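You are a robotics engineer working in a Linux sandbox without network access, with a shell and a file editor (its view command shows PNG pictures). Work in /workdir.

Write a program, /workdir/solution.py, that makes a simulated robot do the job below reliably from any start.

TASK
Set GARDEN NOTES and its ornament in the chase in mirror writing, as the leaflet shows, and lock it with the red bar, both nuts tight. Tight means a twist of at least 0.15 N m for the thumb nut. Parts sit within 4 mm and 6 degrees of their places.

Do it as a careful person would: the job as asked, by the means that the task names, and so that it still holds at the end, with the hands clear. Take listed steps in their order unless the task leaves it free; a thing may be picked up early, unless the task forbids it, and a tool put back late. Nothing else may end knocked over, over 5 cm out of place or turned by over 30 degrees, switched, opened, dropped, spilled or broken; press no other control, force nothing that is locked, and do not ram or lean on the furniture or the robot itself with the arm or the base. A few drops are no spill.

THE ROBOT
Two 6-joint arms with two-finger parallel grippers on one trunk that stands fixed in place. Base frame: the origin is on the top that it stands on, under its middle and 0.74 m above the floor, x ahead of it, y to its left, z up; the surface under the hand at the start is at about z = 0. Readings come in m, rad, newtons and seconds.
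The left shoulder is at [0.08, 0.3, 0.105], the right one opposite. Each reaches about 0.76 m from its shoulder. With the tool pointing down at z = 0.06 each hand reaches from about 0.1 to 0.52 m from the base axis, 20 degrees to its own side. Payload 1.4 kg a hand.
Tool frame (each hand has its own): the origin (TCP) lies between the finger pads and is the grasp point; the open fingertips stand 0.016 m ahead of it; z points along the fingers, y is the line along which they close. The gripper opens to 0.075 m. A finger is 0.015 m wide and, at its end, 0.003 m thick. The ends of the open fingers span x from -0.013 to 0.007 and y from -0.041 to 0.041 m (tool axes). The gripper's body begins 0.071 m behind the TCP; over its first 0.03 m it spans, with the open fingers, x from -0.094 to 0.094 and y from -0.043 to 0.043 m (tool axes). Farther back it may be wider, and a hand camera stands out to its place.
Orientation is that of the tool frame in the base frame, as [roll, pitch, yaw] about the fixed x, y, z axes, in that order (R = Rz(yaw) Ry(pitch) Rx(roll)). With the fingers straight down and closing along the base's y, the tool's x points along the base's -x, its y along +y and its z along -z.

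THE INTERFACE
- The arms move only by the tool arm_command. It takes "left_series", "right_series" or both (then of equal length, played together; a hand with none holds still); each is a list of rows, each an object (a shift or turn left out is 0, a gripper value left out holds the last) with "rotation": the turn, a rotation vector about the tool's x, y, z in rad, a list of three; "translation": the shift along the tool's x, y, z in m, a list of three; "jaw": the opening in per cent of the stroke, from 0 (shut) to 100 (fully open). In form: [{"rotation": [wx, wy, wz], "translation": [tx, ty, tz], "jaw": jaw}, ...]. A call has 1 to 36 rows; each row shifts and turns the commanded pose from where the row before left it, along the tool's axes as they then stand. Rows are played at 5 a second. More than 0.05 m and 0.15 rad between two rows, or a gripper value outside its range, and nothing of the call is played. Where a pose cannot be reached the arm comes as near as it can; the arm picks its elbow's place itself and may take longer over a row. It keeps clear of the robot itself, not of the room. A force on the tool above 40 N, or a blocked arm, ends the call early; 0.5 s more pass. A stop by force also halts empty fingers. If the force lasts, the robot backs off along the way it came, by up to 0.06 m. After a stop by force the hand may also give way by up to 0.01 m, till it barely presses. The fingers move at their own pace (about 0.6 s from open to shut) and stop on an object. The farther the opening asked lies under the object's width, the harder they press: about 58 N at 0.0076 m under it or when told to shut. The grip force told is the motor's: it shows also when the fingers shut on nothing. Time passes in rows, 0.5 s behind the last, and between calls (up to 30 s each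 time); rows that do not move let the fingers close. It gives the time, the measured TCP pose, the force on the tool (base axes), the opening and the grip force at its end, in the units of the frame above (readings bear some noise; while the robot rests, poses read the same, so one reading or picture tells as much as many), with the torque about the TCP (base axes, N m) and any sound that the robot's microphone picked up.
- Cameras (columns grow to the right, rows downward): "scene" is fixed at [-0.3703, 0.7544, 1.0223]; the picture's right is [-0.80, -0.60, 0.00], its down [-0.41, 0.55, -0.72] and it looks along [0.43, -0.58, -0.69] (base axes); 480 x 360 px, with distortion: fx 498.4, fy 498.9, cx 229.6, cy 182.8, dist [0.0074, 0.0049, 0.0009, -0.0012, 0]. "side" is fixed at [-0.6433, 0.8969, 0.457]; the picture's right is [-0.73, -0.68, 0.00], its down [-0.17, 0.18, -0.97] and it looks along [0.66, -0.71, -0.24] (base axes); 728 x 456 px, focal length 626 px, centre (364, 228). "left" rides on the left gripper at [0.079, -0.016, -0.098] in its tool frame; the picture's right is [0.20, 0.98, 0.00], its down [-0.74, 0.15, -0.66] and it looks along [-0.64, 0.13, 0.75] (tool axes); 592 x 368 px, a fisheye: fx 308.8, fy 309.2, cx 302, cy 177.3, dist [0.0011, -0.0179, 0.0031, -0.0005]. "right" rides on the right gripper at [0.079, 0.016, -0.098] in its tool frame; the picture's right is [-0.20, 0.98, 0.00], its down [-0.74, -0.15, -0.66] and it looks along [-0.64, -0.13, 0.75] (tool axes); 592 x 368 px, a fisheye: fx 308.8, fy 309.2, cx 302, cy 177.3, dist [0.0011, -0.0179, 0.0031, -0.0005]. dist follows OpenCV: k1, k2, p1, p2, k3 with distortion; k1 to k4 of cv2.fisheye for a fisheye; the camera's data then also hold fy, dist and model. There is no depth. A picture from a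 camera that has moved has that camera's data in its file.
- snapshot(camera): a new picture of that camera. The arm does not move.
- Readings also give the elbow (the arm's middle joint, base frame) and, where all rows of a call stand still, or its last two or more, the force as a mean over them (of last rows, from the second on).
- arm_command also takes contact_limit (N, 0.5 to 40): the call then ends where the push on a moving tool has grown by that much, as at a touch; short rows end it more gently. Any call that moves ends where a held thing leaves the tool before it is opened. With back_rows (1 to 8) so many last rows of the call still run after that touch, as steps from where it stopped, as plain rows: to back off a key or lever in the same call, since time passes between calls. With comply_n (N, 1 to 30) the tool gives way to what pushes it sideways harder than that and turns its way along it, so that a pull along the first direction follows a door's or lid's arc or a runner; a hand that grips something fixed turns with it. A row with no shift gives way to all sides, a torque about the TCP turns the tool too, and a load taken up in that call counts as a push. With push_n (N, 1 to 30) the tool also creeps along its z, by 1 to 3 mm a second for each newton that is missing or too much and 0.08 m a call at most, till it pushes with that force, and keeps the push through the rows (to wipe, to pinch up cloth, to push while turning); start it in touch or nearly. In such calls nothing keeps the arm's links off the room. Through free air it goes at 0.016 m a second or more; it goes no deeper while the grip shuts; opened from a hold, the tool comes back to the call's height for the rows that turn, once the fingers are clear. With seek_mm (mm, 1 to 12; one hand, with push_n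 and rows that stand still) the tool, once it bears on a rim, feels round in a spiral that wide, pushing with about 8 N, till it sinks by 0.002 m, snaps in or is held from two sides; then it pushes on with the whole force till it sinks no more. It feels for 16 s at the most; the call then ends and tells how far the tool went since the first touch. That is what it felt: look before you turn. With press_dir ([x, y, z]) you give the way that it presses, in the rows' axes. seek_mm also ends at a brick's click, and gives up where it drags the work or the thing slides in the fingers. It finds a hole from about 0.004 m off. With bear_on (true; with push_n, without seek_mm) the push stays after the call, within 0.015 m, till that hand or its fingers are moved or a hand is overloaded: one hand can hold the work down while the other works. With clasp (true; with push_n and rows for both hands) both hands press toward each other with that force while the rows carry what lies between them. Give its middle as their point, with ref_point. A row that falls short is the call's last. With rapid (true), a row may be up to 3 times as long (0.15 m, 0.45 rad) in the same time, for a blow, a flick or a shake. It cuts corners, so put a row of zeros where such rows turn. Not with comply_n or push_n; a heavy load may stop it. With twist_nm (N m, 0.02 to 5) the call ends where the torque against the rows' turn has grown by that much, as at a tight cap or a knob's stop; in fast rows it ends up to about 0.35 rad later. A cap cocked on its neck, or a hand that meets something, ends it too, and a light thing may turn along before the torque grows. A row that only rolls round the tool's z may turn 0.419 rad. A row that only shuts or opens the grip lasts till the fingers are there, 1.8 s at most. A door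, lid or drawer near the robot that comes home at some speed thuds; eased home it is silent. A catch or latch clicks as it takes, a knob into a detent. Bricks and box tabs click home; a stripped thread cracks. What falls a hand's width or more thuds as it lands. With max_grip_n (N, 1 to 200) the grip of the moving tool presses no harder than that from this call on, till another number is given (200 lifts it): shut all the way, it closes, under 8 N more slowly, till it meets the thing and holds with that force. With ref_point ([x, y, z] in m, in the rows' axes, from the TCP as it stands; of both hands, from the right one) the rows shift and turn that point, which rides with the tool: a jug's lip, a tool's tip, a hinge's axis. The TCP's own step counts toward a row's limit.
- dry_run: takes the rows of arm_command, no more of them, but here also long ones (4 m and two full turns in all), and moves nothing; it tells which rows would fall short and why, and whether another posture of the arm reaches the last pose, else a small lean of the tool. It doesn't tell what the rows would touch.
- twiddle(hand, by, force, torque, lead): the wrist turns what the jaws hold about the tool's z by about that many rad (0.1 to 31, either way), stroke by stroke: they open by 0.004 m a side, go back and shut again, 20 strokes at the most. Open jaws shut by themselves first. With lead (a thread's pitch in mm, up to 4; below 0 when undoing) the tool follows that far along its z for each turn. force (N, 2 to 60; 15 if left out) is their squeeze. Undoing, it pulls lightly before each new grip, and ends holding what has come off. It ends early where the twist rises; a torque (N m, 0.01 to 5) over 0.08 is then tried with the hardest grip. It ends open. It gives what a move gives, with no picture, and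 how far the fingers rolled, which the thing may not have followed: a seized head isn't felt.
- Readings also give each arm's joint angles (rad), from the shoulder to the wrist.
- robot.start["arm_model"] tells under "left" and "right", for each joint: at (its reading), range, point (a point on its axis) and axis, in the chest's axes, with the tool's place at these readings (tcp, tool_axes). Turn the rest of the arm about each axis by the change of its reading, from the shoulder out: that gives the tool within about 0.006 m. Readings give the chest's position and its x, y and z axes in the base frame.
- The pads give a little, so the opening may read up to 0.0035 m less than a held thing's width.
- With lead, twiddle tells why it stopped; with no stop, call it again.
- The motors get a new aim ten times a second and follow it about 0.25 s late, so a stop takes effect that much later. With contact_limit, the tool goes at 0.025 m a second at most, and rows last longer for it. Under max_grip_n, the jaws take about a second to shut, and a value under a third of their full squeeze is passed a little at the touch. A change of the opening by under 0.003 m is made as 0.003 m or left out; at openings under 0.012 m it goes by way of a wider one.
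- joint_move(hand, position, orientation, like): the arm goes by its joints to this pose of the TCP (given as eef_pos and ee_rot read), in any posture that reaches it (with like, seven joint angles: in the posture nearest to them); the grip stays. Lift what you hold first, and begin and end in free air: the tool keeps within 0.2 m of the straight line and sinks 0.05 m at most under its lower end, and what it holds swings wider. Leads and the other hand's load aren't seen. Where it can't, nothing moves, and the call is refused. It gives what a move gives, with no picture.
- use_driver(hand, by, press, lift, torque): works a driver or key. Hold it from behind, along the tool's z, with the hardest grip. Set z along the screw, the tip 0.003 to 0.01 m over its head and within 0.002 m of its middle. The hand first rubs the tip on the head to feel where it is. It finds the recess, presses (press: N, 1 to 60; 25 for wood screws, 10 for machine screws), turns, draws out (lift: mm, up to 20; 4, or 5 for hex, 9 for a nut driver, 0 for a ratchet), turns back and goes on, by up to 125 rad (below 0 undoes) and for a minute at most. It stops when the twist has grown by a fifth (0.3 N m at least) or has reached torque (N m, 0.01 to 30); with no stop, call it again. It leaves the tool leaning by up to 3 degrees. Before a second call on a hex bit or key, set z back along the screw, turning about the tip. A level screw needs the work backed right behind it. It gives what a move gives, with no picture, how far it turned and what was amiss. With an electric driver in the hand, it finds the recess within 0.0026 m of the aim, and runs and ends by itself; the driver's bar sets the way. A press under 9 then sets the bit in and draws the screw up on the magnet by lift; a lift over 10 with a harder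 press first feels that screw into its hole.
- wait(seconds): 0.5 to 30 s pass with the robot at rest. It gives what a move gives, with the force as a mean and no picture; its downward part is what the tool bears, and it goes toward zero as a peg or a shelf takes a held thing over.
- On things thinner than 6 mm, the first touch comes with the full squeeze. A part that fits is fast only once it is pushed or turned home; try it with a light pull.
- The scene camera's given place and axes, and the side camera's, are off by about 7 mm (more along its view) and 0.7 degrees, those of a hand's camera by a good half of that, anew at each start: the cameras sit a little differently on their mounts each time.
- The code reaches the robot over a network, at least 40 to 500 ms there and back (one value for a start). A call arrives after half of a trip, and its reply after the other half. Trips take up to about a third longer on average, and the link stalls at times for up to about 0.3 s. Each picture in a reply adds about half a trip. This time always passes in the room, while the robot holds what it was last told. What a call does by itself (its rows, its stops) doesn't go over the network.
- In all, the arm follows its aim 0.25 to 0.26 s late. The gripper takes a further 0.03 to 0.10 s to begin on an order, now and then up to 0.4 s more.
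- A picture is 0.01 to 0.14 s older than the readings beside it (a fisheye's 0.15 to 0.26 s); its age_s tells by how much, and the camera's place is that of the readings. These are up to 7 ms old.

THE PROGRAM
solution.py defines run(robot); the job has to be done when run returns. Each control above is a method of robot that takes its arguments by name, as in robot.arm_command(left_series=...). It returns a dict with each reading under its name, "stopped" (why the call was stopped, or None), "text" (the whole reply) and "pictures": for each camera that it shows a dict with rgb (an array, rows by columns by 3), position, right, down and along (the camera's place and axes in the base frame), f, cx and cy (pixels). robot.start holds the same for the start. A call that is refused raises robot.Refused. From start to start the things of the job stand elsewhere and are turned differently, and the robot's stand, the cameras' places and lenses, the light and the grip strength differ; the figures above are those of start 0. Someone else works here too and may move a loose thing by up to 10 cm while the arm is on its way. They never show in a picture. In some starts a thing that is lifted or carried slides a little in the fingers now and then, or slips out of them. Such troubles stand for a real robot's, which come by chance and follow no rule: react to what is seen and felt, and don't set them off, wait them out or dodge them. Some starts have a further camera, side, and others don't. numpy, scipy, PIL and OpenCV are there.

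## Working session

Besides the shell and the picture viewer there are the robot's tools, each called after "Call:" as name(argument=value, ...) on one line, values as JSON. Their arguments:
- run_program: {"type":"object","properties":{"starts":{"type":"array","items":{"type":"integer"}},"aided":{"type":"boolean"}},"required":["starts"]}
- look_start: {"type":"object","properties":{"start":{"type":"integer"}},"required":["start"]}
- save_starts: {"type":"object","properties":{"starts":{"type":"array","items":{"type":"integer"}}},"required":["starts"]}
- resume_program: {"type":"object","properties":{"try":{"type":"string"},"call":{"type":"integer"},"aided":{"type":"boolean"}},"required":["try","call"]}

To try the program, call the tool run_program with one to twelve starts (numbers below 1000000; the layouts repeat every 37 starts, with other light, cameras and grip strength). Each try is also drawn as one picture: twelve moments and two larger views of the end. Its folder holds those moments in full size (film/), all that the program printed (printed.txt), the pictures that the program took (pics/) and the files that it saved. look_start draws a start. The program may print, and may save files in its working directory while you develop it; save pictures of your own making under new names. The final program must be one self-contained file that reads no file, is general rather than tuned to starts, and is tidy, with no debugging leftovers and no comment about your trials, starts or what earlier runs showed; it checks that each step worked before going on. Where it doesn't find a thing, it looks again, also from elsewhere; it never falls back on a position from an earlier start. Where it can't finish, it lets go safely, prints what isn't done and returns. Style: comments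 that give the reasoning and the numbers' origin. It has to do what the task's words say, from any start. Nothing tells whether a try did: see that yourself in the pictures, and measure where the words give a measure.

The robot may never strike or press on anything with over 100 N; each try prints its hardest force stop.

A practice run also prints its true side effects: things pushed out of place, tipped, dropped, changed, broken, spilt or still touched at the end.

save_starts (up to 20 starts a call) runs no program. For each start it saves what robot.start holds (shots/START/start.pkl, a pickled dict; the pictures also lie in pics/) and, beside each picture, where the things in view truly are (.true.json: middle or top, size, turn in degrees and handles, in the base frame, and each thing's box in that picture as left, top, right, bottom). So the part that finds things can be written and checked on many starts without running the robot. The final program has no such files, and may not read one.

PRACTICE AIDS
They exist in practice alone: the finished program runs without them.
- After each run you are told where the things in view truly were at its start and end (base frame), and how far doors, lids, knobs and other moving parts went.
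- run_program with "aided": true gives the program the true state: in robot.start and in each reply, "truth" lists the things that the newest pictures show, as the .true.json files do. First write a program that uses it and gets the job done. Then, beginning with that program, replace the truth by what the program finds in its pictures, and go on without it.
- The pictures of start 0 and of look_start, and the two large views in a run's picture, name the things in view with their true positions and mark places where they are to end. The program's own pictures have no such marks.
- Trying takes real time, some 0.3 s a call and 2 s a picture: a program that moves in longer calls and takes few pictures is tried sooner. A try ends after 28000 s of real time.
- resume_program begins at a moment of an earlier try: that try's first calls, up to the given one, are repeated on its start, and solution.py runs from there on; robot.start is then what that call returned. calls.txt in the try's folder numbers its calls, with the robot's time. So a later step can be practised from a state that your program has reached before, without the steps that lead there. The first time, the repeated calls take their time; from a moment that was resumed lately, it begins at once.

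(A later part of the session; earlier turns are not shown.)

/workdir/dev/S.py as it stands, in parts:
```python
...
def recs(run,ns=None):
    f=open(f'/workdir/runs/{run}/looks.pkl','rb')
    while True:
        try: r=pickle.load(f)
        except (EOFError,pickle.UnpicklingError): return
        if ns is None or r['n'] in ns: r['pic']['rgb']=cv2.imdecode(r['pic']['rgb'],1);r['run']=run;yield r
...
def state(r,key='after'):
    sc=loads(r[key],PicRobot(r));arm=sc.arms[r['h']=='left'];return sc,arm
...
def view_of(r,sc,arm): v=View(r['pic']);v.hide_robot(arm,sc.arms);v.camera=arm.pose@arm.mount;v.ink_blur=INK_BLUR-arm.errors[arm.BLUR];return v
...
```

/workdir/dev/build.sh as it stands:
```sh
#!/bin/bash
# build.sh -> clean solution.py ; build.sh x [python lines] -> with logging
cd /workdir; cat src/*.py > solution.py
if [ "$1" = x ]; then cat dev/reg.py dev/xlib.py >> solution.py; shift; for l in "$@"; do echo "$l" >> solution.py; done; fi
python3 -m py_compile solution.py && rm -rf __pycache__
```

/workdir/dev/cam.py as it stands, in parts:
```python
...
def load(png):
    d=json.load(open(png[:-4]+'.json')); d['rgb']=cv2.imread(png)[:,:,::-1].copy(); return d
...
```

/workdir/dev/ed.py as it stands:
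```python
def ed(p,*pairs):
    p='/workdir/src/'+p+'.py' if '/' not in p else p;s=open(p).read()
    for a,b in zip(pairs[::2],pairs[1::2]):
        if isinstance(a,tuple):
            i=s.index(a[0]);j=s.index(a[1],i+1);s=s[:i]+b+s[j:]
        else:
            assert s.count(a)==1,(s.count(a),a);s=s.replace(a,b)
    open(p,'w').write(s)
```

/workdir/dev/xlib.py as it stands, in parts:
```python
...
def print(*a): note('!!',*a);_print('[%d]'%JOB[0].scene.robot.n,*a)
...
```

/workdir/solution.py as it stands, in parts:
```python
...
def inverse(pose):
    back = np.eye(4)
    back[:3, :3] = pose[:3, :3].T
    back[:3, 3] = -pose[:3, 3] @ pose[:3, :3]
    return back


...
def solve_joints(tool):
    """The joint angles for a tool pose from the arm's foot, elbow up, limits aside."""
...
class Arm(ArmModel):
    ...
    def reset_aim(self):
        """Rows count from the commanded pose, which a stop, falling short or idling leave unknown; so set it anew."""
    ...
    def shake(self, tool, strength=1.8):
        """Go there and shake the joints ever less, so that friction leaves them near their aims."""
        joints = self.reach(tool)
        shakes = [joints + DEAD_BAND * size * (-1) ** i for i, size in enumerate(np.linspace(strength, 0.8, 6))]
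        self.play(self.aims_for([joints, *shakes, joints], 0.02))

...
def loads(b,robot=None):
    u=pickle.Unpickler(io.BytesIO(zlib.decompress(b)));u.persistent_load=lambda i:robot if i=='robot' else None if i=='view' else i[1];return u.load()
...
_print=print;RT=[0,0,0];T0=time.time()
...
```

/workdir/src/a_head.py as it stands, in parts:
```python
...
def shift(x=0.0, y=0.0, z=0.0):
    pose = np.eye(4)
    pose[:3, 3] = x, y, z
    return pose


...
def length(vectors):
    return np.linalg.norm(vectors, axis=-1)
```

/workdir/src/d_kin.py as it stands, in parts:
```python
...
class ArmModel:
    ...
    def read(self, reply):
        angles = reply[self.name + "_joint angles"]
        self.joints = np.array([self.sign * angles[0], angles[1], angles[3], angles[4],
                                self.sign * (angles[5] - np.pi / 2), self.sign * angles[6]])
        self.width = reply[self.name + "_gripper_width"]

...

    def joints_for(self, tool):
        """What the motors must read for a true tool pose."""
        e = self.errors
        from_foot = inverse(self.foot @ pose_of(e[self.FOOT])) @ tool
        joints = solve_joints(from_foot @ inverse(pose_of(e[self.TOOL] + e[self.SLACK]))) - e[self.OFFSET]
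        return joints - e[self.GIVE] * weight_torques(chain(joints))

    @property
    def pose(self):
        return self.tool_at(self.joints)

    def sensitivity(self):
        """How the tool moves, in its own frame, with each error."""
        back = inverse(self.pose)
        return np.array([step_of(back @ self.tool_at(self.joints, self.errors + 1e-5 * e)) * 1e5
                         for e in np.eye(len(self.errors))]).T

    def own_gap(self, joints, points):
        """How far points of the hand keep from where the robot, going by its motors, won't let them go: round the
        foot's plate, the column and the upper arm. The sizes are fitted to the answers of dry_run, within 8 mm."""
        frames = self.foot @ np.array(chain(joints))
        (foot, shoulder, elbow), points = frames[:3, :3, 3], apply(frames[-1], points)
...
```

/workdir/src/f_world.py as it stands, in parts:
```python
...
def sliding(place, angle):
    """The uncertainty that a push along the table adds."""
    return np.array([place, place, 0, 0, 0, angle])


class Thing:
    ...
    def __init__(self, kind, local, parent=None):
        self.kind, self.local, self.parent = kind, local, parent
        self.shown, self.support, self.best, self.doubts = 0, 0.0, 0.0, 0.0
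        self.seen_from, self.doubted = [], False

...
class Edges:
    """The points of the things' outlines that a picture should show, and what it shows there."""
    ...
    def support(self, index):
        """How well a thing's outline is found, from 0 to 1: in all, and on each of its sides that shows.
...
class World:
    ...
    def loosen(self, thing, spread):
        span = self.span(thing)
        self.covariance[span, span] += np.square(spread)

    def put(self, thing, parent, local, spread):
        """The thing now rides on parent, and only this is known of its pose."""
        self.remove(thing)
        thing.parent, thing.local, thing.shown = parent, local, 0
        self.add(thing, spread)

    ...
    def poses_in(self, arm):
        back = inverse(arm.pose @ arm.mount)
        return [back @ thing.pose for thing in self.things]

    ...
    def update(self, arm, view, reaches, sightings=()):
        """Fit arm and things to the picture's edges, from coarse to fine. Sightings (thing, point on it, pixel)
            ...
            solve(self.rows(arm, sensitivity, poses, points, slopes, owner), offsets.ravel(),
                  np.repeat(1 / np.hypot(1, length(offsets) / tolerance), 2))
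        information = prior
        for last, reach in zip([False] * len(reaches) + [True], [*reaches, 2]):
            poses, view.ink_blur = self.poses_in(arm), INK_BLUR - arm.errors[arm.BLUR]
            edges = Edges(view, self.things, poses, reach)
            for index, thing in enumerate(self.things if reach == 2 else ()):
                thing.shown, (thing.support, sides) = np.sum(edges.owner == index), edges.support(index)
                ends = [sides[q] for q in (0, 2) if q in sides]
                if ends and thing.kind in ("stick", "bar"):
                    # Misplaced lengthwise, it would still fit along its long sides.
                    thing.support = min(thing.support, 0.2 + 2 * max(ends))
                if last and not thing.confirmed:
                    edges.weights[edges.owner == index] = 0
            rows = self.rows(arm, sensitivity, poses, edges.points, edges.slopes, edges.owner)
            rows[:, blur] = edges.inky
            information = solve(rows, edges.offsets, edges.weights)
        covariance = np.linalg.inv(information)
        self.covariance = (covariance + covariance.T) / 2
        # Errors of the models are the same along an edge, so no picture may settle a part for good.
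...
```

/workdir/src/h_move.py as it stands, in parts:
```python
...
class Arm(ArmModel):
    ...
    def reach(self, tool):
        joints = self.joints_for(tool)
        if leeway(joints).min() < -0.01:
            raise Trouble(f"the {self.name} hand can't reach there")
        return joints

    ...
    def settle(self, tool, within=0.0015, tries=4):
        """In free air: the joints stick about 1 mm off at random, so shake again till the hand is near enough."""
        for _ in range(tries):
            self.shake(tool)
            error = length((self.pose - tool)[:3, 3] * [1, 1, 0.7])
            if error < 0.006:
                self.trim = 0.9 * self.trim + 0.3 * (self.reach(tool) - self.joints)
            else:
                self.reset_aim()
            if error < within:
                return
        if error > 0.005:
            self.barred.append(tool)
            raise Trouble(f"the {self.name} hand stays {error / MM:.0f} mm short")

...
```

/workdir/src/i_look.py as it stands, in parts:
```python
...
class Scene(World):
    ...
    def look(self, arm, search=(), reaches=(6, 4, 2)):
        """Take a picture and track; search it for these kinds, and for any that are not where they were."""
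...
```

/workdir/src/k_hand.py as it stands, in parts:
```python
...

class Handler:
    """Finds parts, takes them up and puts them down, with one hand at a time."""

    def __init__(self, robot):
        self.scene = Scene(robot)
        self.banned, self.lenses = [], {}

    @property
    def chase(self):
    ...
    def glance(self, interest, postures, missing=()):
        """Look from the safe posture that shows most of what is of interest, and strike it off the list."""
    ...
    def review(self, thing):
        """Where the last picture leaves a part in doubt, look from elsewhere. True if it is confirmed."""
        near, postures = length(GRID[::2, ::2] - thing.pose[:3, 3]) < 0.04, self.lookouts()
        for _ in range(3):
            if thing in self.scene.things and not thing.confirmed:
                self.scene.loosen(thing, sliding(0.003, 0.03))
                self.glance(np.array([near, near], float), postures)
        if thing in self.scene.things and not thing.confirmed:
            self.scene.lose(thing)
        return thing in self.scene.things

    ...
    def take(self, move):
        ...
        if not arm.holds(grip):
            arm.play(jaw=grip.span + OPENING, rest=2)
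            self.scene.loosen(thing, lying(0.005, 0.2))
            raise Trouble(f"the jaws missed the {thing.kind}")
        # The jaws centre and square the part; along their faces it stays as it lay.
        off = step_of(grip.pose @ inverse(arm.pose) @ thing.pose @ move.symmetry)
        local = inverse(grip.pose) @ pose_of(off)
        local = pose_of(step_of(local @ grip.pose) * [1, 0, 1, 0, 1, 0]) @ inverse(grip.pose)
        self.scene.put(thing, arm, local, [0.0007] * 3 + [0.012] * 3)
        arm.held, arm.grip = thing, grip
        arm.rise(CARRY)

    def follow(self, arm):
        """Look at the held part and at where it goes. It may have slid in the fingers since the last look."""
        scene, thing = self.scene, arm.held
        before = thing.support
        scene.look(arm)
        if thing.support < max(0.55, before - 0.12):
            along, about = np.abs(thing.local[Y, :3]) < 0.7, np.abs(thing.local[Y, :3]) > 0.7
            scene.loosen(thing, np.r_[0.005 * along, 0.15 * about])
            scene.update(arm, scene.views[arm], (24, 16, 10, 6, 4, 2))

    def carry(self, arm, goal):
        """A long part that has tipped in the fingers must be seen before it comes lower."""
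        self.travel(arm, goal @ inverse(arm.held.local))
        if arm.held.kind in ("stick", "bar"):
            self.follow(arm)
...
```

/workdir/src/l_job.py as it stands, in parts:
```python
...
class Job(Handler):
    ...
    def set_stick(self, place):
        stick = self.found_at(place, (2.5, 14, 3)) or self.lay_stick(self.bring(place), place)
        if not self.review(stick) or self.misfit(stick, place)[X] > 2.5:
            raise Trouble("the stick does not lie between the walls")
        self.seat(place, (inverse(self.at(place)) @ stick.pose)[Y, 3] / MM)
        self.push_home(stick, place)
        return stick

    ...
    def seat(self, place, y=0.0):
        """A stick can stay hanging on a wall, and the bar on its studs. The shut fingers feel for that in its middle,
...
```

```bash
cd /workdir; awk '($1>=116 && $1<=166)' runs/035_start257/log.txt | grep -v "^=\|^!!\|^TAKE\|^DONE" | cut -c1-200; grep -n "^1[12345][0-9] " runs/035_start257/texts.txt | cut -c1-400
```

```text
116 272 l release.let_go.rise  T[ 1.2  0.7 64.5] lag [-2 -2 -4  3  0 -3] F [ 0  0 -1] M-0.01 w46.0 
117 LOOK l work.set_block.release 19 chase:142/0.93   
118 279 l take.take.travel   lag [-5 -1 12 -7  4  0] F [ 0 -1  1] M0.02 w46.0 
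119 281 l take.take.shake   lag [-11  -2  11  -2   4  -5] F [-2  0 -1] M0.00 w46.0 
120 LOOK l take.take.confirm 19 chase:27/0.99   
121 284 l take.settle.shake   lag [-3  4  8  1  4 -4] F [2 1 0] M-0.01 w46.0 
122 287 l take.settle.shake   lag [ 0  7 11  6  5  4] F [0 0 0] M0.03 w46.0 
123 289 l take.settle.shake   lag [-4  9 10 10  8  8] F [0 0 0] M0.00 w46.0 
124 292 l take.settle.shake   lag [ 5 16 13  9  9 14] F [-1  0  0] M-0.01 w46.0 
125 294 l take.lower.descend   lag [ 3 18 13  3 13 22] F [0 0 2] M0.03 w46.0 
126 296 l take.settle.shake   lag [-1  7 16  9 10  9] F [ 1 -2  0] M-0.01 w46.0 
127 299 l take.settle.shake   lag [-2 11 11 10 12  8] F [1 0 1] M0.01 w46.0 
128 301 l take.settle.shake   lag [-2 11 10 12 13 10] F [ 0 -1  1] M-0.01 w46.0 
129 304 l take.settle.shake   lag [ 1 10 16 11 14 14] F [0 0 1] M-0.01 w46.0 
130 306 l fetch.take.take   lag [-1 12 14 11 14 14] F [0 0 0] M-0.03 w33.0 
131 307 l take.take.rise   lag [ 0 12  7 21  8  7] F [ 0  0 -1] M-0.02 w33.0 
132 310 l put_down.carry.travel   lag [-10   8  15  -1  25   0] F [ 1 -2  0] M-0.01 w33.0 
133 313 l put_down.lower.descend   lag [-4 17 17 -9 27  3] F [ 2 -1  5] M-0.03 w33.0 
134 314 l put_down.release.let_go   lag [-5 12 13  2 25  2] F [0 0 1] M-0.02 w46.0 
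135 316 l release.let_go.rise   lag [-5  8  8 21 11  8] F [ 1 -1 -1] M0.02 w46.0 
136 LOOK l fetch.put_down.release 19 chase:64/0.97   
137 318 l take.take.travel   lag [-7 12  8  6 12 -4] F [2 0 0] M-0.01 w46.0 
138 321 l take.take.shake   lag [ 1  7 15  9 17  4] F [0 0 1] M-0.01 w46.0 
139 LOOK l take.take.confirm 19 chase:83/0.96   
140 323 l take.lower.descend   lag [-1  6 15  1 19 10] F [0 0 0] M-0.02 w46.0 
141 326 l take.settle.shake   lag [ 4  6 10 11 17  8] F [-1  1  0] M-0.03 w46.0 
142 327 l fetch.take.take   lag [ 0  2 12 11 16  7] F [-1  1  1] M0.01 w33.0 
143 329 l take.take.rise   lag [ 1 11  4 20 11  7] F [ 0  1 -1] M-0.01 w33.0 
144 333 l bring.carry.travel  H[10.6 -3.6 43.   0.  -0.6 -0.2] lag [ -7   1  41 -13  20  -5] F [-2  3 -2] M-0.03 w33.0 
145 335 l hover.settle.shake  H[ 9.2 -2.4 30.6  0.4 -0.5 -0.1] lag [-5  3 24 -5 22  0] F [-1  2 -1] M-0.03 w33.0 
146 338 l hover.settle.shake  H[ 8.9 -3.5 30.9  0.4 -0.5 -0.1] lag [ -5  -1  33 -12  24  -1] F [0 0 0] M0.02 w33.0 
147 340 l hover.settle.shake  H[ 8.6 -4.  30.8  0.2 -0.7 -0. ] lag [ -5   1  31 -10  26  -1] F [2 0 1] M-0.03 w33.0 
148 343 l hover.settle.shake  H[ 8.5 -4.  30.4  0.2 -0.7  0.2] lag [ -6   2  31 -10  28   1] F [-1  1  0] M0.01 w33.0 
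149 LOOK l set_block.hover.follow 19 chase:110/0.93 D*:86/0.86 held[ 1.4  0.2 -1.3  0.1  0.1 -0.1]  
150 346 l hover.settle.shake  H[ 8.9 -5.6 30.7 -0.1 -0.9  0.1] lag [-4  2 33 -7 31  2] F [-1  3 -2] M-0.01 w33.0 
151 348 l hover.settle.shake  H[ 7.2 -4.6 30.9  0.1 -0.5  0.1] lag [ -4   3  33 -12  29   2] F [-2  0  0] M0.00 w33.0 
152 351 l hover.settle.shake  H[ 7.1 -2.7 29.   0.2 -0.4  0.4] lag [-7  7 18 -6 28  4] F [ 2 -3  2] M0.04 w33.0 
153 353 l hover.settle.shake  H[ 7.9 -6.  31.6 -0.3 -0.7  0.2] lag [-5  6 30 -8 29  5] F [ 1 -1  1] M-0.01 w33.0 
154 356 l hover.settle.shake  H[ 7.4 -5.8 29.9 -0.  -0.4  0.1] lag [ -5   0  35 -11  27   4] F [ 1 -2  0] M-0.01 w33.0 
155 358 l hover.settle.shake  H[ 6.5 -4.6 29.3  0.2 -0.3  0.1] lag [ -5   0  31 -13  26   4] F [ 1 -1  0] M-0.01 w33.0 
156 360 l set_block.lower.descend  H[ 7.7 -5.7  6.1 -0.2 -0.5  0.2] lag [ -7   5  39 -22  29   5] F [-1  0  1] M-0.03 w33.0 
157 362 l work.set_block  H[ 0.8  0.3  3.4 -0.3 -0.6 -0.1] lag [-6 -1 29  0 26 -1] F [ 2 -4  0] M0.00 w33.0 
158 365 l work.set_block.shake  H[-0.3  0.4  4.9 -0.7 -0.6  0. ] lag [-6  8 20  4 22  1] F [0 0 0] M0.00 w33.0 
159 366 l work.set_block  H[ 1.4  0.2  4.2 -0.7 -0.6  0.2] lag [-8 15 17  0 22  3] F [-2  3  0] M0.00 w33.0 
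160 367 l set_block.release.let_go  T[ 3.1 -0.5 32.3] lag [-8  8 26 -4 22  3] F [-2  2  0] M0.00 w46.0 
161 369 l release.let_go.rise  T[ 4.7 -2.  65.6] lag [-5  1 18  7 20  2] F [ 0  0 -1] M0.00 w46.0 
162 LOOK l work.set_block.release 19 chase:108/0.95   
163 376 l take.travel.park   lag [ 1 17  3 22  3 24] F [0 0 0] M0.02 w46.0 
164 377 r travel.aims_for.reset_aim joint_move  lag [0 0 0 0 0 0] F [0 0 0] M0.01 w46.0 
165 383 r take.take.travel   lag [  1  -5   9 -14  13  -6] F [1 1 0] M-0.05 w46.0 
166 385 r take.take.shake   lag [ 1  0  1 -6  4 -1] F [2 0 0] M0.03 w46.0 
```

```bash
cd /workdir; cat > /tmp/t.py <<'EOF'
exec(open('/workdir/dev/S.py').read())
import glob
for d in sorted(glob.glob('/workdir/runs/035_*')):
    T=np.array([[x.trim for x in state(r)[0].arms] for r in recs(d.split('/')[-1])])
    print(d[-3:],np.abs(T).max(0).ravel()*1e3//1, 'rms',np.sqrt((T**2).mean((0,1)))*1e3)
EOF
python /tmp/t.py; grep -l "could not be set anew" runs/03[345]*/log.txt; grep -h "could not be set" runs/034_start251/log.txt | sort | uniq -c | cut -c1-400
```

```text
249 [3. 3. 5. 4. 2. 3. 3. 8. 9. 5. 4. 4.] rms [1.5 2.7 3.9 2.4 1.7 2. ]
253 [2. 1. 7. 9. 1. 2. 1. 5. 5. 2. 2. 1.] rms [0.7 2.3 2.7 1.9 1.3 1.2]
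255 [ 2.  9.  6. 17.  3.  2.  1.  3.  5.  1.  2.  1.] rms [0.8 2.3 2.9 3.7 1.6 0.8]
256 [12. 11. 20. 10.  3. 11.  1.  4. 11.  4.  4.  2.] rms [1.7 2.3 4.  2.  1.9 1.4]
257 [ 6.  4. 11. 16.  3.  6.  3.  7. 22.  7. 20.  8.] rms [ 2.5  1.5 13.5  5.6 11.9  2.1]
258 [4. 6. 6. 5. 3. 3. 1. 2. 2. 3. 1. 1.] rms [0.8 1.3 2.6 2.5 1.  0.8]
259 [5. 4. 5. 6. 1. 3. 0. 2. 3. 2. 1. 2.] rms [0.7 1.2 2.2 1.5 0.7 1. ]
260 [2. 1. 6. 4. 2. 2. 3. 3. 2. 4. 2. 3.] rms [1.2 1.5 2.3 1.7 1.1 1.6]
261 [ 2.  2.  6.  4.  3.  4.  5. 10. 27. 32.  2.  6.] rms [1.3 2.  4.2 5.  1.1 1.9]
262 [2. 2. 4. 3. 2. 3. 3. 6. 6. 3. 5. 5.] rms [1.1 1.5 2.1 1.2 1.9 1.7]
263 [2. 3. 6. 3. 3. 1. 9. 4. 9. 7. 2. 8.] rms [2.2 1.7 3.4 2.3 1.7 2.2]
264 [ 1.  6. 10.  6.  3.  2.  2.  4.  4.  2.  4.  4.] rms [0.9 2.  3.  1.9 1.3 1.2]
runs/033_start238/log.txt
runs/033_start240/log.txt
runs/034_start251/log.txt
     11 !! The aim could not be set anew: it found no way there; nothing moved
```

```bash
cd /workdir; cat > /tmp/x.py <<'EOF'
def run(robot):
    f=open('/workdir/runs/035_start257/looks.pkl','rb')
    while True:
        r=pickle.load(f)
        if r['n']==120: break
    class R:
        Refused=robot.Refused
        def arm_command(s,**k):
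            o=robot.arm_command(**k);_print(o['text'][:700].replace('\n',' | '));return o
        def joint_move(s,**k): return robot.joint_move(**k)
    sc=loads(r['after'],R());arm=sc.arms[1];tool=arm.pose
    for i in range(4):
        arm.shake(tool);_print('lag',(solve_joints(inverse(arm.foot)@arm.aim)-arm.joints)*1e3,'joints',arm.joints*1e3)
    arm.reset_aim()
    for i in range(2):
        arm.shake(tool);_print('lag',(solve_joints(inverse(arm.foot)@arm.aim)-arm.joints)*1e3)
EOF
dev/build.sh x; cat /tmp/x.py >> solution.py; grep -n "^ *1[12][0-9]\b" runs/035_start257/calls.txt | sed -n 8,14p
```

```text
117:117 272.4 s snapshot
118:118 278.8 s arm_command
119:119 281.3 s arm_command
120:120 281.5 s snapshot
121:121 284.2 s arm_command
122:122 286.7 s arm_command
123:123 289.2 s arm_command
```

Call:
resume_program(try="035_start257", call=120)

```text
start 257: the program ran to its end; ended at 298 s after 7 calls; force stops 0; side effects: none; picture: runs/036_start257/film.png
truly, at the start (base frame, m): type chase middle [0.265, -0.099, 0.013], turned -2.0 degrees; spacing stick middle [0.305, 0.159, 0.007], turned 16.0 degrees; letter g block middle [0.326, -0.223, 0.012], turned 100.0 degrees; letter a block middle [0.083, 0.042, 0.012], turned 178.0 degrees; letter r block middle [0.338, -0.299, 0.012], turned 127.0 degrees; letter d block middle [0.112, 0.218, 0.012], turned -11.0 degrees; letter e block middle [0.333, 0.043, 0.012], turned -120.0 degrees; letter n block middle [0.189, -0.329, 0.012], turned -49.0 degrees; spacing stick middle [0.366, 0.283, 0.007], turned 3.0 degrees; letter n block middle [0.124, 0.095, 0.012], turned 78.0 degrees; letter o block middle [0.122, -0.377, 0.012], turned 171.0 degrees; letter t block middle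 [0.356, 0.221, 0.012], turned 98.0 degrees; letter e block middle [0.393, 0.029, 0.012], turned 12.0 degrees; letter s block middle [0.398, -0.142, 0.012], turned -130.0 degrees; leaf block middle [0.022, 0.103, 0.012], turned 142.0 degrees; spacing stick middle [0.276, -0.355, 0.007], turned 95.0 degrees
truly, at the end (base frame, m): type chase middle [0.265, -0.099, 0.013], turned -2.0 degrees; spacing stick middle [0.305, 0.159, 0.007], turned 16.0 degrees; letter g block middle [0.326, -0.223, 0.012], turned 100.0 degrees; letter a block middle [0.083, 0.042, 0.012], turned 178.0 degrees; letter r block middle [0.338, -0.299, 0.012], turned 127.0 degrees; letter d block middle [0.112, 0.218, 0.012], turned -11.0 degrees; letter e block middle [0.228, -0.061, 0.019], turned -2.0 degrees; letter n block middle [0.202, -0.059, 0.019], turned -2.0 degrees; spacing stick middle [0.366, 0.283, 0.007], turned 3.0 degrees; letter n block middle [0.124, 0.095, 0.012], turned 78.0 degrees; letter o block middle [0.122, -0.377, 0.012], turned 171.0 degrees; letter t block middle [0.356, 0.221, 0.012], turned 98.0 degrees; letter e block middle [0.393, 0.029, 0.012], turned 12.0 degrees; letter s block middle [0.398, -0.142, 0.012], turned -130.0 degrees; leaf block middle [0.022, 0.103, 0.012], turned 142.0 degrees; spacing stick middle [0.268, -0.035, 0.014], turned -2.0 degrees
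.349, -0.349] | chest position: [-0.
lag [-10.9   5.6   4.4   0.7   2.7  -3.1] joints [-565.  -241.  2396.  1236.   153.8 -325. ]
time: 291.6 | left_eef_pos: [0.1196, 0.2145, 0.058] | left_ee_rot: [-3.079, -0.286, 2.906] | left_contact_force: [-0.5, 0.8, 0.6] | left_moment: [-0.01, 0.02, 0.01] | left_gripper_width: 0.046 | left_grasp_force: 0.1 | left_joint angles: [0.574, -0.237, 0.0, 2.393, 1.237, 1.417, 0.328] | left_elbow: [0.0238, 0.3232, 0.3621] | right_eef_pos: [0.1705, -0.2975, 0.1682] | right_ee_rot: [-3.141, 0.196, 3.14] | right_contact_force: [0.6, -0.6, 0.5] | right_moment: [-0.03, 0.03, -0.02] | right_gripper_width: 0.046 | right_grasp_force: 0.1 | right_joint angles: [0.019, -0.599, 0.0, 2.047, 1.497, 1.574, 0.021] | right_elbow: [-0.0692, -0.3031, 0.323] | left joints allow a turn about the tool's z of: [0.349, -0.349] | chest position: [-
lag [-1.9  1.6  7.4 -0.3  2.7 -0.1] joints [-574.  -237.  2393.  1237.   153.8 -328. ]
time: 295.0 | left_eef_pos: [0.1165, 0.2157, 0.0568] | left_ee_rot: [-3.08, -0.295, 2.902] | left_contact_force: [-0.2, 0.3, 0.1] | left_moment: [-0.01, 0.02, 0.03] | left_gripper_width: 0.046 | left_grasp_force: 0.1 | left_joint angles: [0.578, -0.239, 0.0, 2.403, 1.237, 1.415, 0.326] | left_elbow: [0.024, 0.323, 0.3619] | right_eef_pos: [0.1705, -0.2975, 0.1682] | right_ee_rot: [-3.141, 0.196, 3.14] | right_contact_force: [0.0, 0.3, -0.5] | right_moment: [-0.01, 0.04, 0.02] | right_gripper_width: 0.046 | right_grasp_force: 0.1 | right_joint angles: [0.019, -0.599, 0.0, 2.047, 1.497, 1.574, 0.021] | right_elbow: [-0.069, -0.3032, 0.323] | left joints allow a turn about the tool's z of: [0.349, -0.175] | chest position: [-0.0,
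lag [ 2.1  3.6 -2.6 -0.3  0.7 -2.1]
time: 297.5 | left_eef_pos: [0.1175, 0.2153, 0.0572] | left_ee_rot: [-3.082, -0.298, 2.909] | left_contact_force: [0.3, -0.9, 1.4] | left_moment: [-0.01, 0.02, 0.02] | left_gripper_width: 0.046 | left_grasp_force: 0.0 | left_joint angles: [0.574, -0.234, 0.0, 2.398, 1.239, 1.415, 0.33] | left_elbow: [0.0262, 0.322, 0.362] | right_eef_pos: [0.1705, -0.2975, 0.1682] | right_ee_rot: [-3.141, 0.196, -3.142] | right_contact_force: [0.3, -0.1, 0.5] | right_moment: [-0.03, 0.02, 0.01] | right_gripper_width: 0.046 | right_grasp_force: 0.1 | right_joint angles: [0.019, -0.599, 0.0, 2.047, 1.497, 1.574, 0.021] | right_elbow: [-0.069, -0.3032, 0.323] | left joints allow a turn about the tool's z of: [0.349, -0.175] | chest position: [-0.
lag [-1.9 -1.4  2.4 -2.3  0.7  1.9]
```

```bash
cd /workdir; cut -c1-130 runs/036_start257/printed.txt | grep -v "^time"; grep "^time" runs/036_start257/printed.txt | head -3 | cut -c1-200
```

```text
lag [-8.9  0.6  9.4 -0.3  2.7 -2.1] joints [-567.  -236.  2391.  1237.   153.8 -326. ]
lag [-6.9  1.6  7.4  2.7  2.7 -5.1] joints [-569.  -237.  2393.  1234.   153.8 -323. ]
lag [-10.9   5.6   4.4   0.7   2.7  -3.1] joints [-565.  -241.  2396.  1236.   153.8 -325. ]
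lag [-1.9  1.6  7.4 -0.3  2.7 -0.1] joints [-574.  -237.  2393.  1237.   153.8 -328. ]
lag [ 2.1  3.6 -2.6 -0.3  0.7 -2.1]
lag [-1.9 -1.4  2.4 -2.3  0.7  1.9]
time: 284.1 | left_eef_pos: [0.1205, 0.2148, 0.0582] | left_ee_rot: [-3.079, -0.286, 2.91] | left_contact_force: [-0.4, -0.1, 1.8] | left_moment: [0.04, 0.0, -0.04] | left_gripper_width: 0.046 | left_
time: 286.6 | left_eef_pos: [0.1207, 0.2146, 0.0577] | left_ee_rot: [-3.075, -0.283, 2.906] | left_contact_force: [0.2, -0.4, 0.6] | left_moment: [-0.01, 0.02, 0.02] | left_gripper_width: 0.046 | left
time: 289.1 | left_eef_pos: [0.12, 0.2155, 0.0577] | left_ee_rot: [-3.077, -0.285, 2.911] | left_contact_force: [-1.8, 0.4, -0.4] | left_moment: [0.05, 0.03, 0.01] | left_gripper_width: 0.046 | left_g
```

```bash
cd /workdir; python - <<'EOF'
exec(open('/workdir/dev/ed.py').read())
ed('h_move','''            if error < 0.006:
                self.trim = 0.9 * self.trim + 0.3 * (self.reach(tool) - self.joints)
            else:
                self.reset_aim()
''','''            self.trim = 0.9 * self.trim + 0.3 * (self.reach(tool) - self.joints)
            # That is more than friction and sag explain, so the commanded pose is not where it is thought to be.
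            if error > 0.006 or np.abs(self.trim).max() > 0.015:
                self.trim = np.zeros(6)
                self.reset_aim()
''')
EOF
cat > dev/endstat.py <<'EOF'
exec(open('/workdir/dev/S.py').read())
import glob
H=[];F=[]
for d in sorted(glob.glob('/workdir/runs/035_*')):
    run=d.split('/')[-1]
    for r in recs(run):
        sc,arm=state(r)
        want=[t for t in sc.things if t.kind in('stick','bar') and t.shown>=12 and (t is arm.held or t.parent is not None and t.parent not in sc.arms)]
        if not want: continue
        v=view_of(r,sc,arm);v.rgb/=np.median(arm.casts,0).astype(np.float32)
        e=Edges(v,sc.things,sc.poses_in(arm),2)
        for t in want:
            i=sc.things.index(t);s,sides=e.support(i);n=[int(((e.owner==i)&(e.quarter==q)).sum()) for q in (0,2)]
            row=(run[-3:],r['n'],r['tag'],t.kind,int(t.shown),round(s,2),[round(sides.get(q,np.nan),2) for q in (0,2)],n,round(length((t.pose-v.camera)[:3,3]),2),t in sc.fixed)
            (H if t is arm.held else F).append(row)
pickle.dump((H,F),open('/tmp/ends.pkl','wb'))
EOF
python dev/endstat.py; python - <<'EOF'
import pickle,numpy as np
np.set_printoptions(precision=2,suppress=True,linewidth=200)
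H,F=pickle.load(open('/tmp/ends.pkl','rb'))
for kind in('stick','bar'):
    a=np.array([np.nanmax(r[6]+[-1]) for r in H if r[3]==kind and r[0]!='255']);print('held',kind,len(a),'none',(a<0).sum(),np.sort(a[a>=0]))
print([(r[1],r[5],r[6]) for r in H if r[0]=='255'])
for bad in (0,1):
  for both in (0,1):
    rows=[r for r in F if r[3]=='stick' and r[9] and (r[0]=='255')==bad and np.isfinite(r[6]).sum()==both+1]
    if rows: print('bad' if bad else 'good','ends',both+1,len(rows),'support',np.percentile([r[5] for r in rows],[0,2,10,50,90,100]),'min end',np.percentile([np.nanmin(r[6]) for r in rows],[0,2,10,25,50,90,100]),'max end',np.percentile([np.nanmax(r[6]) for r in rows],[0,2,10,25,50,90,100]))
EOF
```

```text
held stick 70 none 10 [0.03 0.04 0.05 0.28 0.74 0.74 0.78 0.84 0.88 0.93 0.93 0.94 0.94 0.95 0.95 0.95 0.95 0.96 0.96 0.96 0.96 0.96 0.96 0.96 0.96 0.96 0.96 0.96 0.96 0.97 0.97 0.97 0.97 0.97 0.97 0.97 0.97 0.97 0.97
 0.97 0.97 0.98 0.98 0.98 0.98 0.98 0.98 0.98 0.98 0.98 0.98 0.98 0.98 0.98 0.98 0.98 0.98 0.98 0.99 0.99]
held bar 28 none 0 [0.54 0.59 0.62 0.67 0.77 0.87 0.87 0.89 0.89 0.89 0.89 0.9  0.91 0.91 0.91 0.91 0.91 0.92 0.93 0.93 0.94 0.95 0.96 0.96 0.97 0.97 0.97 0.97]
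[(73, np.float64(0.79), [nan, np.float64(0.39)]), (75, np.float64(0.79), [nan, np.float64(0.54)]), (92, np.float64(0.29), [np.float64(0.04), nan]), (107, np.float64(0.83), [nan, np.float64(0.0)]), (109, np.float64(0.81), [nan, np.float64(0.0)]), (111, np.float64(0.87), [nan, np.float64(0.01)]), (113, np.float64(0.83), [nan, np.float64(0.19)])]
good ends 1 406 support [0.11 0.53 0.75 0.96 0.98 0.99] min end [0.   0.5  0.86 0.94 0.97 0.99 1.  ] max end [0.   0.5  0.86 0.94 0.97 0.99 1.  ]
good ends 2 116 support [0.16 0.49 0.7  0.93 0.97 0.99] min end [0.05 0.16 0.34 0.66 0.85 0.95 0.99] max end [0.64 0.79 0.9  0.93 0.96 0.99 1.  ]
bad ends 1 67 support [0.01 0.02 0.1  0.6  0.82 0.9 ] min end [0.   0.   0.   0.05 0.15 0.62 0.84] max end [0.   0.   0.   0.05 0.15 0.62 0.84]
bad ends 2 11 support [0.05 0.06 0.11 0.26 0.67 0.79] min end [0.   0.   0.   0.01 0.1  0.23 0.27] max end [0.1  0.1  0.12 0.17 0.21 0.52 0.8 ]
```

```bash
cd /workdir; for d in runs/0[23][0-9]_*; do [ -f $d/log.txt ] && n=$(grep -c "set_stick.seat.shake" $d/log.txt) && [ $n -gt 0 ] && echo "$d $n"; done; echo; grep -l "set_stick.seat.descend" runs/*/log.txt | wc -l; grep -c "not lie between" runs/0[23]*/log.txt | grep -v ":0"; python - <<'EOF'
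import pickle,numpy as np
H,F=pickle.load(open('/tmp/ends.pkl','rb'))
print([(r[0],r[1],r[5],np.array(r[6]).tolist()) for r in H if r[3]=='stick' and r[0]!='255' and 0<=np.nanmax(r[6]+[-1])<.7])
for tag in('lay_stick.release','push_home'):
    a=[]
    for r in F:
        if r[3]=='stick' and not r[9] and tag in r[2]: a.append(float(np.nanmax(r[6]+[-1])))
    print(tag,sorted(a))
EOF
```

```text
runs/035_start255 1

36
runs/031_start218/log.txt:1
runs/035_start255/log.txt:1
[('253', 63, np.float64(0.14), [0.05, nan]), ('257', 54, np.float64(0.87), [0.04, nan]), ('257', 846, np.float64(0.89), [0.28, nan]), ('261', 578, np.float64(0.35), [0.03, nan])]
lay_stick.release [0.4, 0.9, 0.95, 0.96, 0.96, 0.96, 0.96, 0.96, 0.96, 0.97, 0.97, 0.97, 0.97, 0.97, 0.97, 0.97, 0.97, 0.98, 0.98, 0.98, 0.98, 0.98, 0.98, 0.98, 0.98, 0.98, 0.98, 0.98, 0.99, 0.99, 0.99, 0.99, 0.99, 0.99, 1.0]
push_home [-1.0, -1.0, -1.0, -1.0, -1.0, -1.0, -1.0, -1.0, -1.0, -1.0, -1.0, -1.0, -1.0, -1.0, -1.0, -1.0, -1.0, -1.0, -1.0, -1.0, -1.0, -1.0, -1.0, -1.0, -1.0, -1.0, -1.0, -1.0, -1.0, -1.0, -1.0, -1.0, -1.0, -1.0, 0.98, 0.98]
```

```bash
cd /workdir; python - <<'EOF'
exec(open('/workdir/dev/ed.py').read())
ed('f_world','''        self.shown, self.support, self.best, self.doubts = 0, 0.0, 0.0, 0.0
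''','''        self.shown, self.support, self.end_fit, self.best, self.doubts = 0, 0.0, 0.0, 0.0, 0.0
''','''    @property
    def sure(self):''','''    @property
    def located(self):
        """Only an end tells where a stick lies lengthwise. A true one fits by 0.75 or more, chance edges by 0.55."""
        return self.confirmed and (self.kind != "stick" or self.end_fit > 0.65)

    @property
    def sure(self):''','''                ends = [sides[q] for q in (0, 2) if q in sides]
''','''                ends = [sides[q] for q in (0, 2) if q in sides]
                thing.end_fit = max(ends, default=0.0)
''','0.2 + 2 * max(ends))','0.2 + 2 * thing.end_fit)')
ed('k_hand','''            if thing in self.scene.things and not thing.confirmed:
                self.scene.loosen(thing, sliding(0.003, 0.03))
                self.glance(np.array([near, near], float), postures)
        if thing in self.scene.things and not thing.confirmed:
''','''            if thing in self.scene.things and not thing.located:
                self.scene.loosen(thing, sliding(0.003, 0.03))
                self.glance(np.array([near, near], float), postures)
        if thing in self.scene.things and not thing.located:
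''','''        before = thing.support
        scene.look(arm)
''','''        before, gripped = thing.support, thing.local
        scene.look(arm)
''','''            scene.update(arm, scene.views[arm], (24, 16, 10, 6, 4, 2))
''','''            scene.update(arm, scene.views[arm], (24, 16, 10, 6, 4, 2))
            if thing.kind == "stick" and not thing.located:
                # Its end does not show before the leaflet's brown print, so no slide lengthwise is proven.
                back = shift(x=(inverse(thing.local) @ gripped)[X, 3])
                scene.put(thing, arm, thing.local @ back, HELD)
''','''        self.scene.put(thing, arm, local, [0.0007] * 3 + [0.012] * 3)''','''        self.scene.put(thing, arm, local, HELD)''','''class Handler:''','''# The uncertainty of a part's pose in the fingers.
HELD = [0.0007] * 3 + [0.012] * 3


class Handler:''')
EOF
awk '($1>=405 && $1<=440)' runs/035_start259/log.txt | grep "LOOK\|H\[" | cut -c1-150 | head -30; grep "^DONE 1[0-4]" runs/035_start259/log.txt; echo; awk '($1>=225 && $1<=245)||($1>=812)' runs/035_start261/log.txt | grep -v "^TAKE\|^==\|^!!" | cut -c1-150 | head -70
```

```text
409 847 r bring.carry.travel  H[ 6.  -7.5 37.4 -0.4 -0.2  0.4] lag [  1   0   2 -17   1   9] F [ 1  0 -1] M0.00 w32.8 
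410 850 r hover.settle.shake  H[ 4.9 -6.5 29.4 -0.  -0.1 -0. ] lag [-3  8 -3 -4 -1 -4] F [0 0 0] M-0.01 w32.8 
411 LOOK r set_block.hover.follow 19 chase:105/0.81 stick:32/0.27 N*:103/0.93 held[-0.4  0.1  0.   0.2  0.  -0.3]  
412 852 r set_block.lower.descend  H[ 4.6 -8.7 12.3 -0.5  0.   0.2] lag [ -2  10  -5 -13   5   5] F [0 0 1] M0.03 w32.8 
413 854 r work.set_block.shake  H[-0.4 -8.  11.1 -0.6 -0.6 -0.2] lag [  0   5  -7 -11  -8  -2] F [ 1 -1  0] M-0.01 w32.8 
414 856 r set_block.lower.descend  H[-0.6 -9.9  0.2 -1.1 -0.5 -0.1] lag [  1  12  -1 -31  -7  -1] F [ 0 -2  2] M-0.02 w32.8 STOP stopped in row 4 (rig
415 857 r lower.descend.reset_aim joint_move H[-0.6 -9.9  0.2 -1.1 -0.5 -0.1] lag [0 0 0 0 0 0] F [-1 -2  1] M0.01 w32.8 
416 859 r work.set_block  H[-0.2 -8.  -0.1 -2.4 -0.4  0.3] lag [  1   2  -3 -48   5   9] F [-5 -4  3] M0.05 w32.8 
417 861 r work.set_block.shake  H[-0.6 -3.7  0.6 -1.1 -0.4  0.3] lag [  1   4  -3 -29   0   9] F [ 0 -2  0] M0.03 w32.8 
418 862 r work.set_block  H[-0.6 -4.  -0.3 -1.   0.   0.2] lag [ -1   5   0 -25   6   2] F [-1 -3  4] M-0.02 w32.8 
421 LOOK r work.set_block.release 19 chase:97/0.91 stick:39/0.28   
424 LOOK r take.take.confirm 19 chase:101/0.89   
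430 889 r take.take.rise  H[-0.3 -3.  42.9  0.2  0.  -0.4] lag [ 2  0 -6 10 -2  0] F [ 0  0 -2] M-0.01 w32.8 
431 891 r bring.carry.travel  H[ 6.8 -6.4 36.  -0.4 -0.5 -0.5] lag [ 2 -5  1 -8 -1 -7] F [2 3 0] M-0.06 w32.8 
432 893 r hover.settle.shake  H[ 4.9 -4.6 28.9  0.1  0.   0. ] lag [ 1  2  3 -2 -1  1] F [-2 -2 -1] M0.02 w32.8 
433 LOOK r set_block.hover.follow 19 chase:110/0.89 leaf:77/0.51 O:65/0.36 N*:84/0.77 held[-0.9 -0.   0.5  0.   0.5 -0. ]  
434 895 r set_block.lower.descend  H[ 7.2 -5.5 12.9  0.  -0.5 -0.3] lag [  0   2   2 -12 -10  -8] F [1 1 0] M-0.03 w32.8 
435 897 r work.set_block.shake  H[-0.6 -4.5 14.   0.1 -0.2 -0. ] lag [ 4  4 -3 -3 -5  3] F [1 1 0] M0.01 w32.8 
436 898 r set_block.lower.descend  H[-1.1 -5.4  1.3  0.  -0.2 -0.1] lag [ 5 10 -2 -8 -5  2] F [0 0 1] M-0.01 w32.8 
437 900 r work.set_block  H[-0.7 -0.7  2.8 -0.2 -0.3 -0.3] lag [ 0  7 -7 -7 -1 -6] F [-3 -3 -1] M0.03 w32.8 
438 902 r work.set_block.shake  H[-1.3  0.2  2.2 -0.3 -0.4 -0.1] lag [ 0  2 -2 -8 -1 -1] F [-2 -1  0] M-0.01 w32.8 
439 903 r work.set_block  H[ 0.1 -0.7 -1.2 -0.3 -0.3 -0.2] lag [ 2 -2  4 -9  1 -2] F [2 3 2] M-0.01 w32.8 
DONE 10 E [ 0.1  0.2 -0.  -0.   0.   0.3] 91/0.90
DONE 11 T [ 0.1 -0.1  0.   0.   0.  -0.1] 80/0.91
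DONE 12 O [-0.  -1.7  0.1  0.  -0.  -0.1] 125/0.81
DONE 13 N [-0.  -0.6  0.1 -0.  -0.   0.2] 118/0.86
DONE 14 stick [-0.   3.7  0.  -0.   0.  -0.1] 37/0.96

mount right [  77.8   14.5 -103.1]
mount left [  78.7  -16.7 -101.5]
DONE 0 stick [ 0.   0.2 -0.1  0.   0.  -0. ] 74/0.95
DONE 1 N [ 0.1  0.1  0.   0.  -0.   0.1] 114/0.89
DONE 2 E [ 0.3 -0.3  0.1  0.   0.1 -0.1] 108/0.81
DONE 3 D [-0.4  0.1  0.1 -0.  -0.   0.5] 109/0.85
DONE 4 R [ 1.2 -0.6  0.1  0.   0.  -0.2] 124/0.79
DONE 5 A [ 0.5 -0.8  0.  -0.   0.  -0.2] 107/0.84
225 492 r fetch.take.take   lag [ 0 -1 -2  4  3 -4] F [1 0 1] M-0.02 w32.9 
226 494 r take.take.rise   lag [-2 -7 -3 10  1 -3] F [ 1  0 -2] M0.01 w32.9 
227 497 r bring.carry.travel  H[ 6.9 -4.7 37.8  0.6  0.2  0.4] lag [  2  15 -25  20  -2   6] F [-3 -2 -1] M0.01 w32.9 
228 500 r hover.settle.shake  H[ 4.7 -4.5 29.1  0.2  0.1  0.2] lag [-1  0 -1  4  0 -1] F [2 0 1] M0.02 w32.9 
229 LOOK r set_block.hover.follow 19 chase:133/0.88 G*:90/0.83 held[-0.4 -0.2 -0.5  0.1  0.3  0.1]  
230 502 r hover.settle.shake  H[ 4.9 -5.  28.9  0.1 -0.1  0. ] lag [-2 -1  1  1 -2 -3] F [2 0 1] M-0.02 w32.9 
231 504 r set_block.lower.descend  H[ 5.4 -5.5 13.2  0.2 -0.1  0. ] lag [-3  6 -4 -2 -4 -3] F [0 1 0] M0.01 w32.9 
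232 506 r work.set_block.shake  H[ 0.4 -6.5 13.4 -0.3 -0.7 -0. ] lag [ 0 -1 -3 -7 -8 -2] F [-3 -3 -1] M0.02 w32.9 
233 508 r set_block.lower.descend  H[-0.3 -7.8  1.3 -0.5 -0.8  0.1] lag [ -2   1  -1 -16 -11  -1] F [2 1 5] M0.02 w32.9 
234 509 r work.set_block  H[ 0.4 -2.5  4.2 -0.3 -0.7 -0.4] lag [ -3  11 -15  -6  -7 -11] F [-4 -2 -1] M0.00 w32.9 
235 512 r work.set_block.shake  H[ 0.7 -0.5  2.5 -0.3 -0.7 -0.3] lag [  0   4 -10  -4  -7  -6] F [-2 -2 -1] M0.03 w32.9 
236 513 r work.set_block  H[ 1.4 -1.5  0.8 -0.3 -0.7 -0.3] lag [ -2  -2   4 -13  -7  -8] F [2 1 4] M-0.01 w32.9 
237 515 r set_block.release.let_go  T[ 1.4 -1.2 30.8] lag [ -2  -2   6 -14  -8  -8] F [0 1 1] M0.00 w45.9 
238 516 r release.let_go.rise  T[ 0.8 -0.8 63.9] lag [-2 -4 -3  8  0 -3] F [-1  0 -2] M0.00 w45.9 
239 LOOK r work.set_block.release 19 chase:134/0.90   
240 518 r work.free_hand.rise  T[-0.4 -2.7 64.5] lag [ -3  -1 -13  11   0  -2] F [ 0  0 -1] M-0.01 w45.9 
241 526 r take.take.travel  T[ 7.3 -4.7 69.6] lag [ -1   1  -5  -1 -12   4] F [3 0 1] M0.02 w45.9 
242 529 r take.take.shake  T[ 5.7 -3.7 59.5] lag [ 0  4 -5  4 -3 -5] F [0 0 0] M0.02 w45.9 
243 LOOK r take.take.confirm 19 chase:100/0.94   
244 531 r take.lower.descend  T[ 5.5 -5.7 30. ] lag [ -4   7  -4  -8  -3 -10] F [0 1 1] M-0.01 w45.9 
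245 534 r take.settle.shake  T[ 5.1 -4.7 31.1] lag [-3  3 -8  5 -2 -5] F [0 0 0] M-0.02 w45.9 
DONE 6 G [ 0.7  0.3  0.1 -0.   0.   0.1] 136/0.86
DONE 7 stick [ 0.   2.1  0.  -0.   0.  -0.1] 31/0.88
DONE 8 leaf [ 0.1  0.2  0.  -0.   0.  -0.3] 97/0.87
DONE 9 S [-0.2 -0.4  0.1  0.  -0.   0.4] 119/0.76
DONE 10 E [ 0.5 -0.4  0.1  0.  -0.  -0.1] 95/0.86
DONE 11 T [ 0.5  0.1  0.  -0.   0.   0.1] 92/0.89
DONE 12 O [ 0.4 -0.2  0.1  0.   0.  -0.6] 134/0.79
DONE 13 N [ 0.4 -0.9  0.1  0.   0.1  0.3] 116/0.86
DONE 14 stick [ 0.   2.   0.  -0.   0.  -0.1] 29/0.92
DONE 15 bar [ 0.  -0.8  0.  -0.  -0.   0.2] 68/0.61
DONE 16 nut [-0.1 -0.4 -0.2  0.   0.   0. ] 30/0.84
812 1953 l set_nut.screw.twist  T[-2.  -2.4 19.6] lag [ -28  -77   88  171  112 1846] F [1 0 0] M-0.23 w21.1 STOP stopped in row 16 (left hand): the t
813 1954 l screw.twist.reset_aim joint_move T[-1.5 -2.1 20.4] lag [0 2 0 2 2 7] F [ 2 -2  3] M0.02 w21.1 
814 1956 l set_nut.screw.twist  T[-4.8 -3.1 22.5] lag [ -31  -60   68   97   89 1267] F [-1 -1 -9] M0.01 w21.1 STOP stopped in row 6 (left hand): the 
815 1957 l screw.twist.reset_aim joint_move T[-4.6 -3.  21.5] lag [ 0  0 -4  5  0  0] F [-2  1 -4] M0.04 w21.1 
816 1958 l work.set_nut.screw  T[-4.6 -3.  21.5] lag [ 0  0 -4  5  0  0] F [-1  2  0] M-0.03 w34.2 
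817 1960 l set_nut.screw.rise  T[-8.2 -1.6 65.5] lag [-1  4 -6  7 -3  4] F [-2  3 -1] M0.01 w34.2 
818 LOOK l work.set_nut.screw 19 chase:76/0.92 nut+:34/0.87  LOST nut 
819 1968 l glance.travel.park   lag [ 9 -3  0 10 -2 -5] F [ 1 -1  1] M-0.01 w34.2 
820 1969 r travel.aims_for.reset_aim joint_move  lag [0 0 0 0 0 0] F [-1  0  0] M0.00 w34.2 
821 1972 r survey.glance.travel   lag [ 3  4 -6 -2  5 12] F [-1 -1 -2] M0.03 w0.0 
822 LOOK r work.survey.glance 19 chase:69/0.81   wall-445
823 1977 r survey.glance.travel   lag [ 0  5 -4 -4  6  6] F [1 0 2] M0.02 w0.0 
824 LOOK r work.survey.glance 19 chase:104/0.90 bar:50/0.54   wall-445
825 1985 r set_nut.screw.travel  T[ 1.6 -0.4 46.5] lag [ -1   1  -1  -5   1 -13] F [1 1 0] M-0.04 w34.0 
826 LOOK r work.set_nut.screw 19 chase:34/0.73   
827 1988 r screw.settle.shake  T[ 0.3  0.5 35.7] lag [-1 -3 -1  0  0 -1] F [-1  0  0] M0.00 w34.0 
828 1989 r screw.lower.descend  T[ 1.7 -0.2 20.6] lag [  1   3   2 -13  -1   3] F [ 0 -1  0] M-0.02 w34.0 
829 1992 r grasp.settle.shake  T[ 0.5  0.4 22.2] lag [ 0  2 -3  1  0  1] F [ 0 -2  0] M0.05 w34.0 
830 LOOK r set_nut.screw.grasp 19 chase:31/0.85   
831 1993 r set_nut.screw.grasp  T[ 1.4  1.8 23.3] lag [ 1  4 -3  1  0  1] F [0 0 0] M0.07 w21.7 
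832 1994 r set_nut.screw.twist  T[ 1.6  2.  22.5] lag [-250  -23   38  -22  -16 3866] F [1 1 1] M-0.30 w21.7 STOP stopped in row 3 (right hand): the t
833 1995 r screw.twist.reset_aim joint_move T[ 1.5  1.9 22.6] lag [ 0  2 -2  0  0 12] F [ 0 -2 -1] M0.08 w21.7 
834 1999 r set_nut.screw.twist  T[ 2.4  0.9 22.1] lag [ -71  129 -177   38  -17  963] F [1 3 2] M-0.20 w21.3 STOP stopped in row 13 (right hand): the 
835 2000 r screw.twist.reset_aim joint_move T[ 2.8  1.  22.2] lag [ 0  0  0 -1 -2  0] F [-2  0  0] M0.05 w21.3 
836 2001 r work.set_nut.screw  T[ 2.8  1.  22.2] lag [ 0  0  0 -1 -2  0] F [ 0  0 -1] M0.02 w34.3 
837 2003 r set_nut.screw.rise  T[ 2.   2.2 54.6] lag [ 0 -6 -3  9  0 -2] F [ 0  0 -2] M0.01 w34.3 
838 LOOK r work.set_nut.screw 19 chase:67/0.83 stick:26/0.14   
DONE 17 nut [ 0.2 -0.2 -0.2  0.   0.  -0. ] 40/0.84
839 2008 r withdraw.park   lag [-3  0  3  3 11 22] F [1 0 1] M0.01 w34.3 
END t 2008 real 2844
```

```bash
cd /workdir; cat dev/ends.py; python dev/ends.py 035
```

```text
# ends.py prefix: top view of the chase from each run's last look
exec(open('/workdir/dev/S.py').read())
ims=[]
for d in sorted(glob.glob(f'/workdir/runs/{sys.argv[1]}*')):
    best=None;rs=list(recs(os.path.basename(d)));r=rs[-1];sc,a=state(r);v=view_of(r,sc,a);ch=sc.of_kind('chase')[0]
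    g=np.linspace(-.105,.105,330);P=apply(inverse(v.camera)@ch.pose,np.stack([*np.meshgrid(g,-g),np.full((330,330),.024)],-1))
    im=np.ascontiguousarray(View.pick(r['pic']['rgb'],v.project(P)));cv2.putText(im,d[-8:],(4,14),0,.5,(255,255,0),1,cv2.LINE_AA);ims.append(im)
sheet(ims,5)
```

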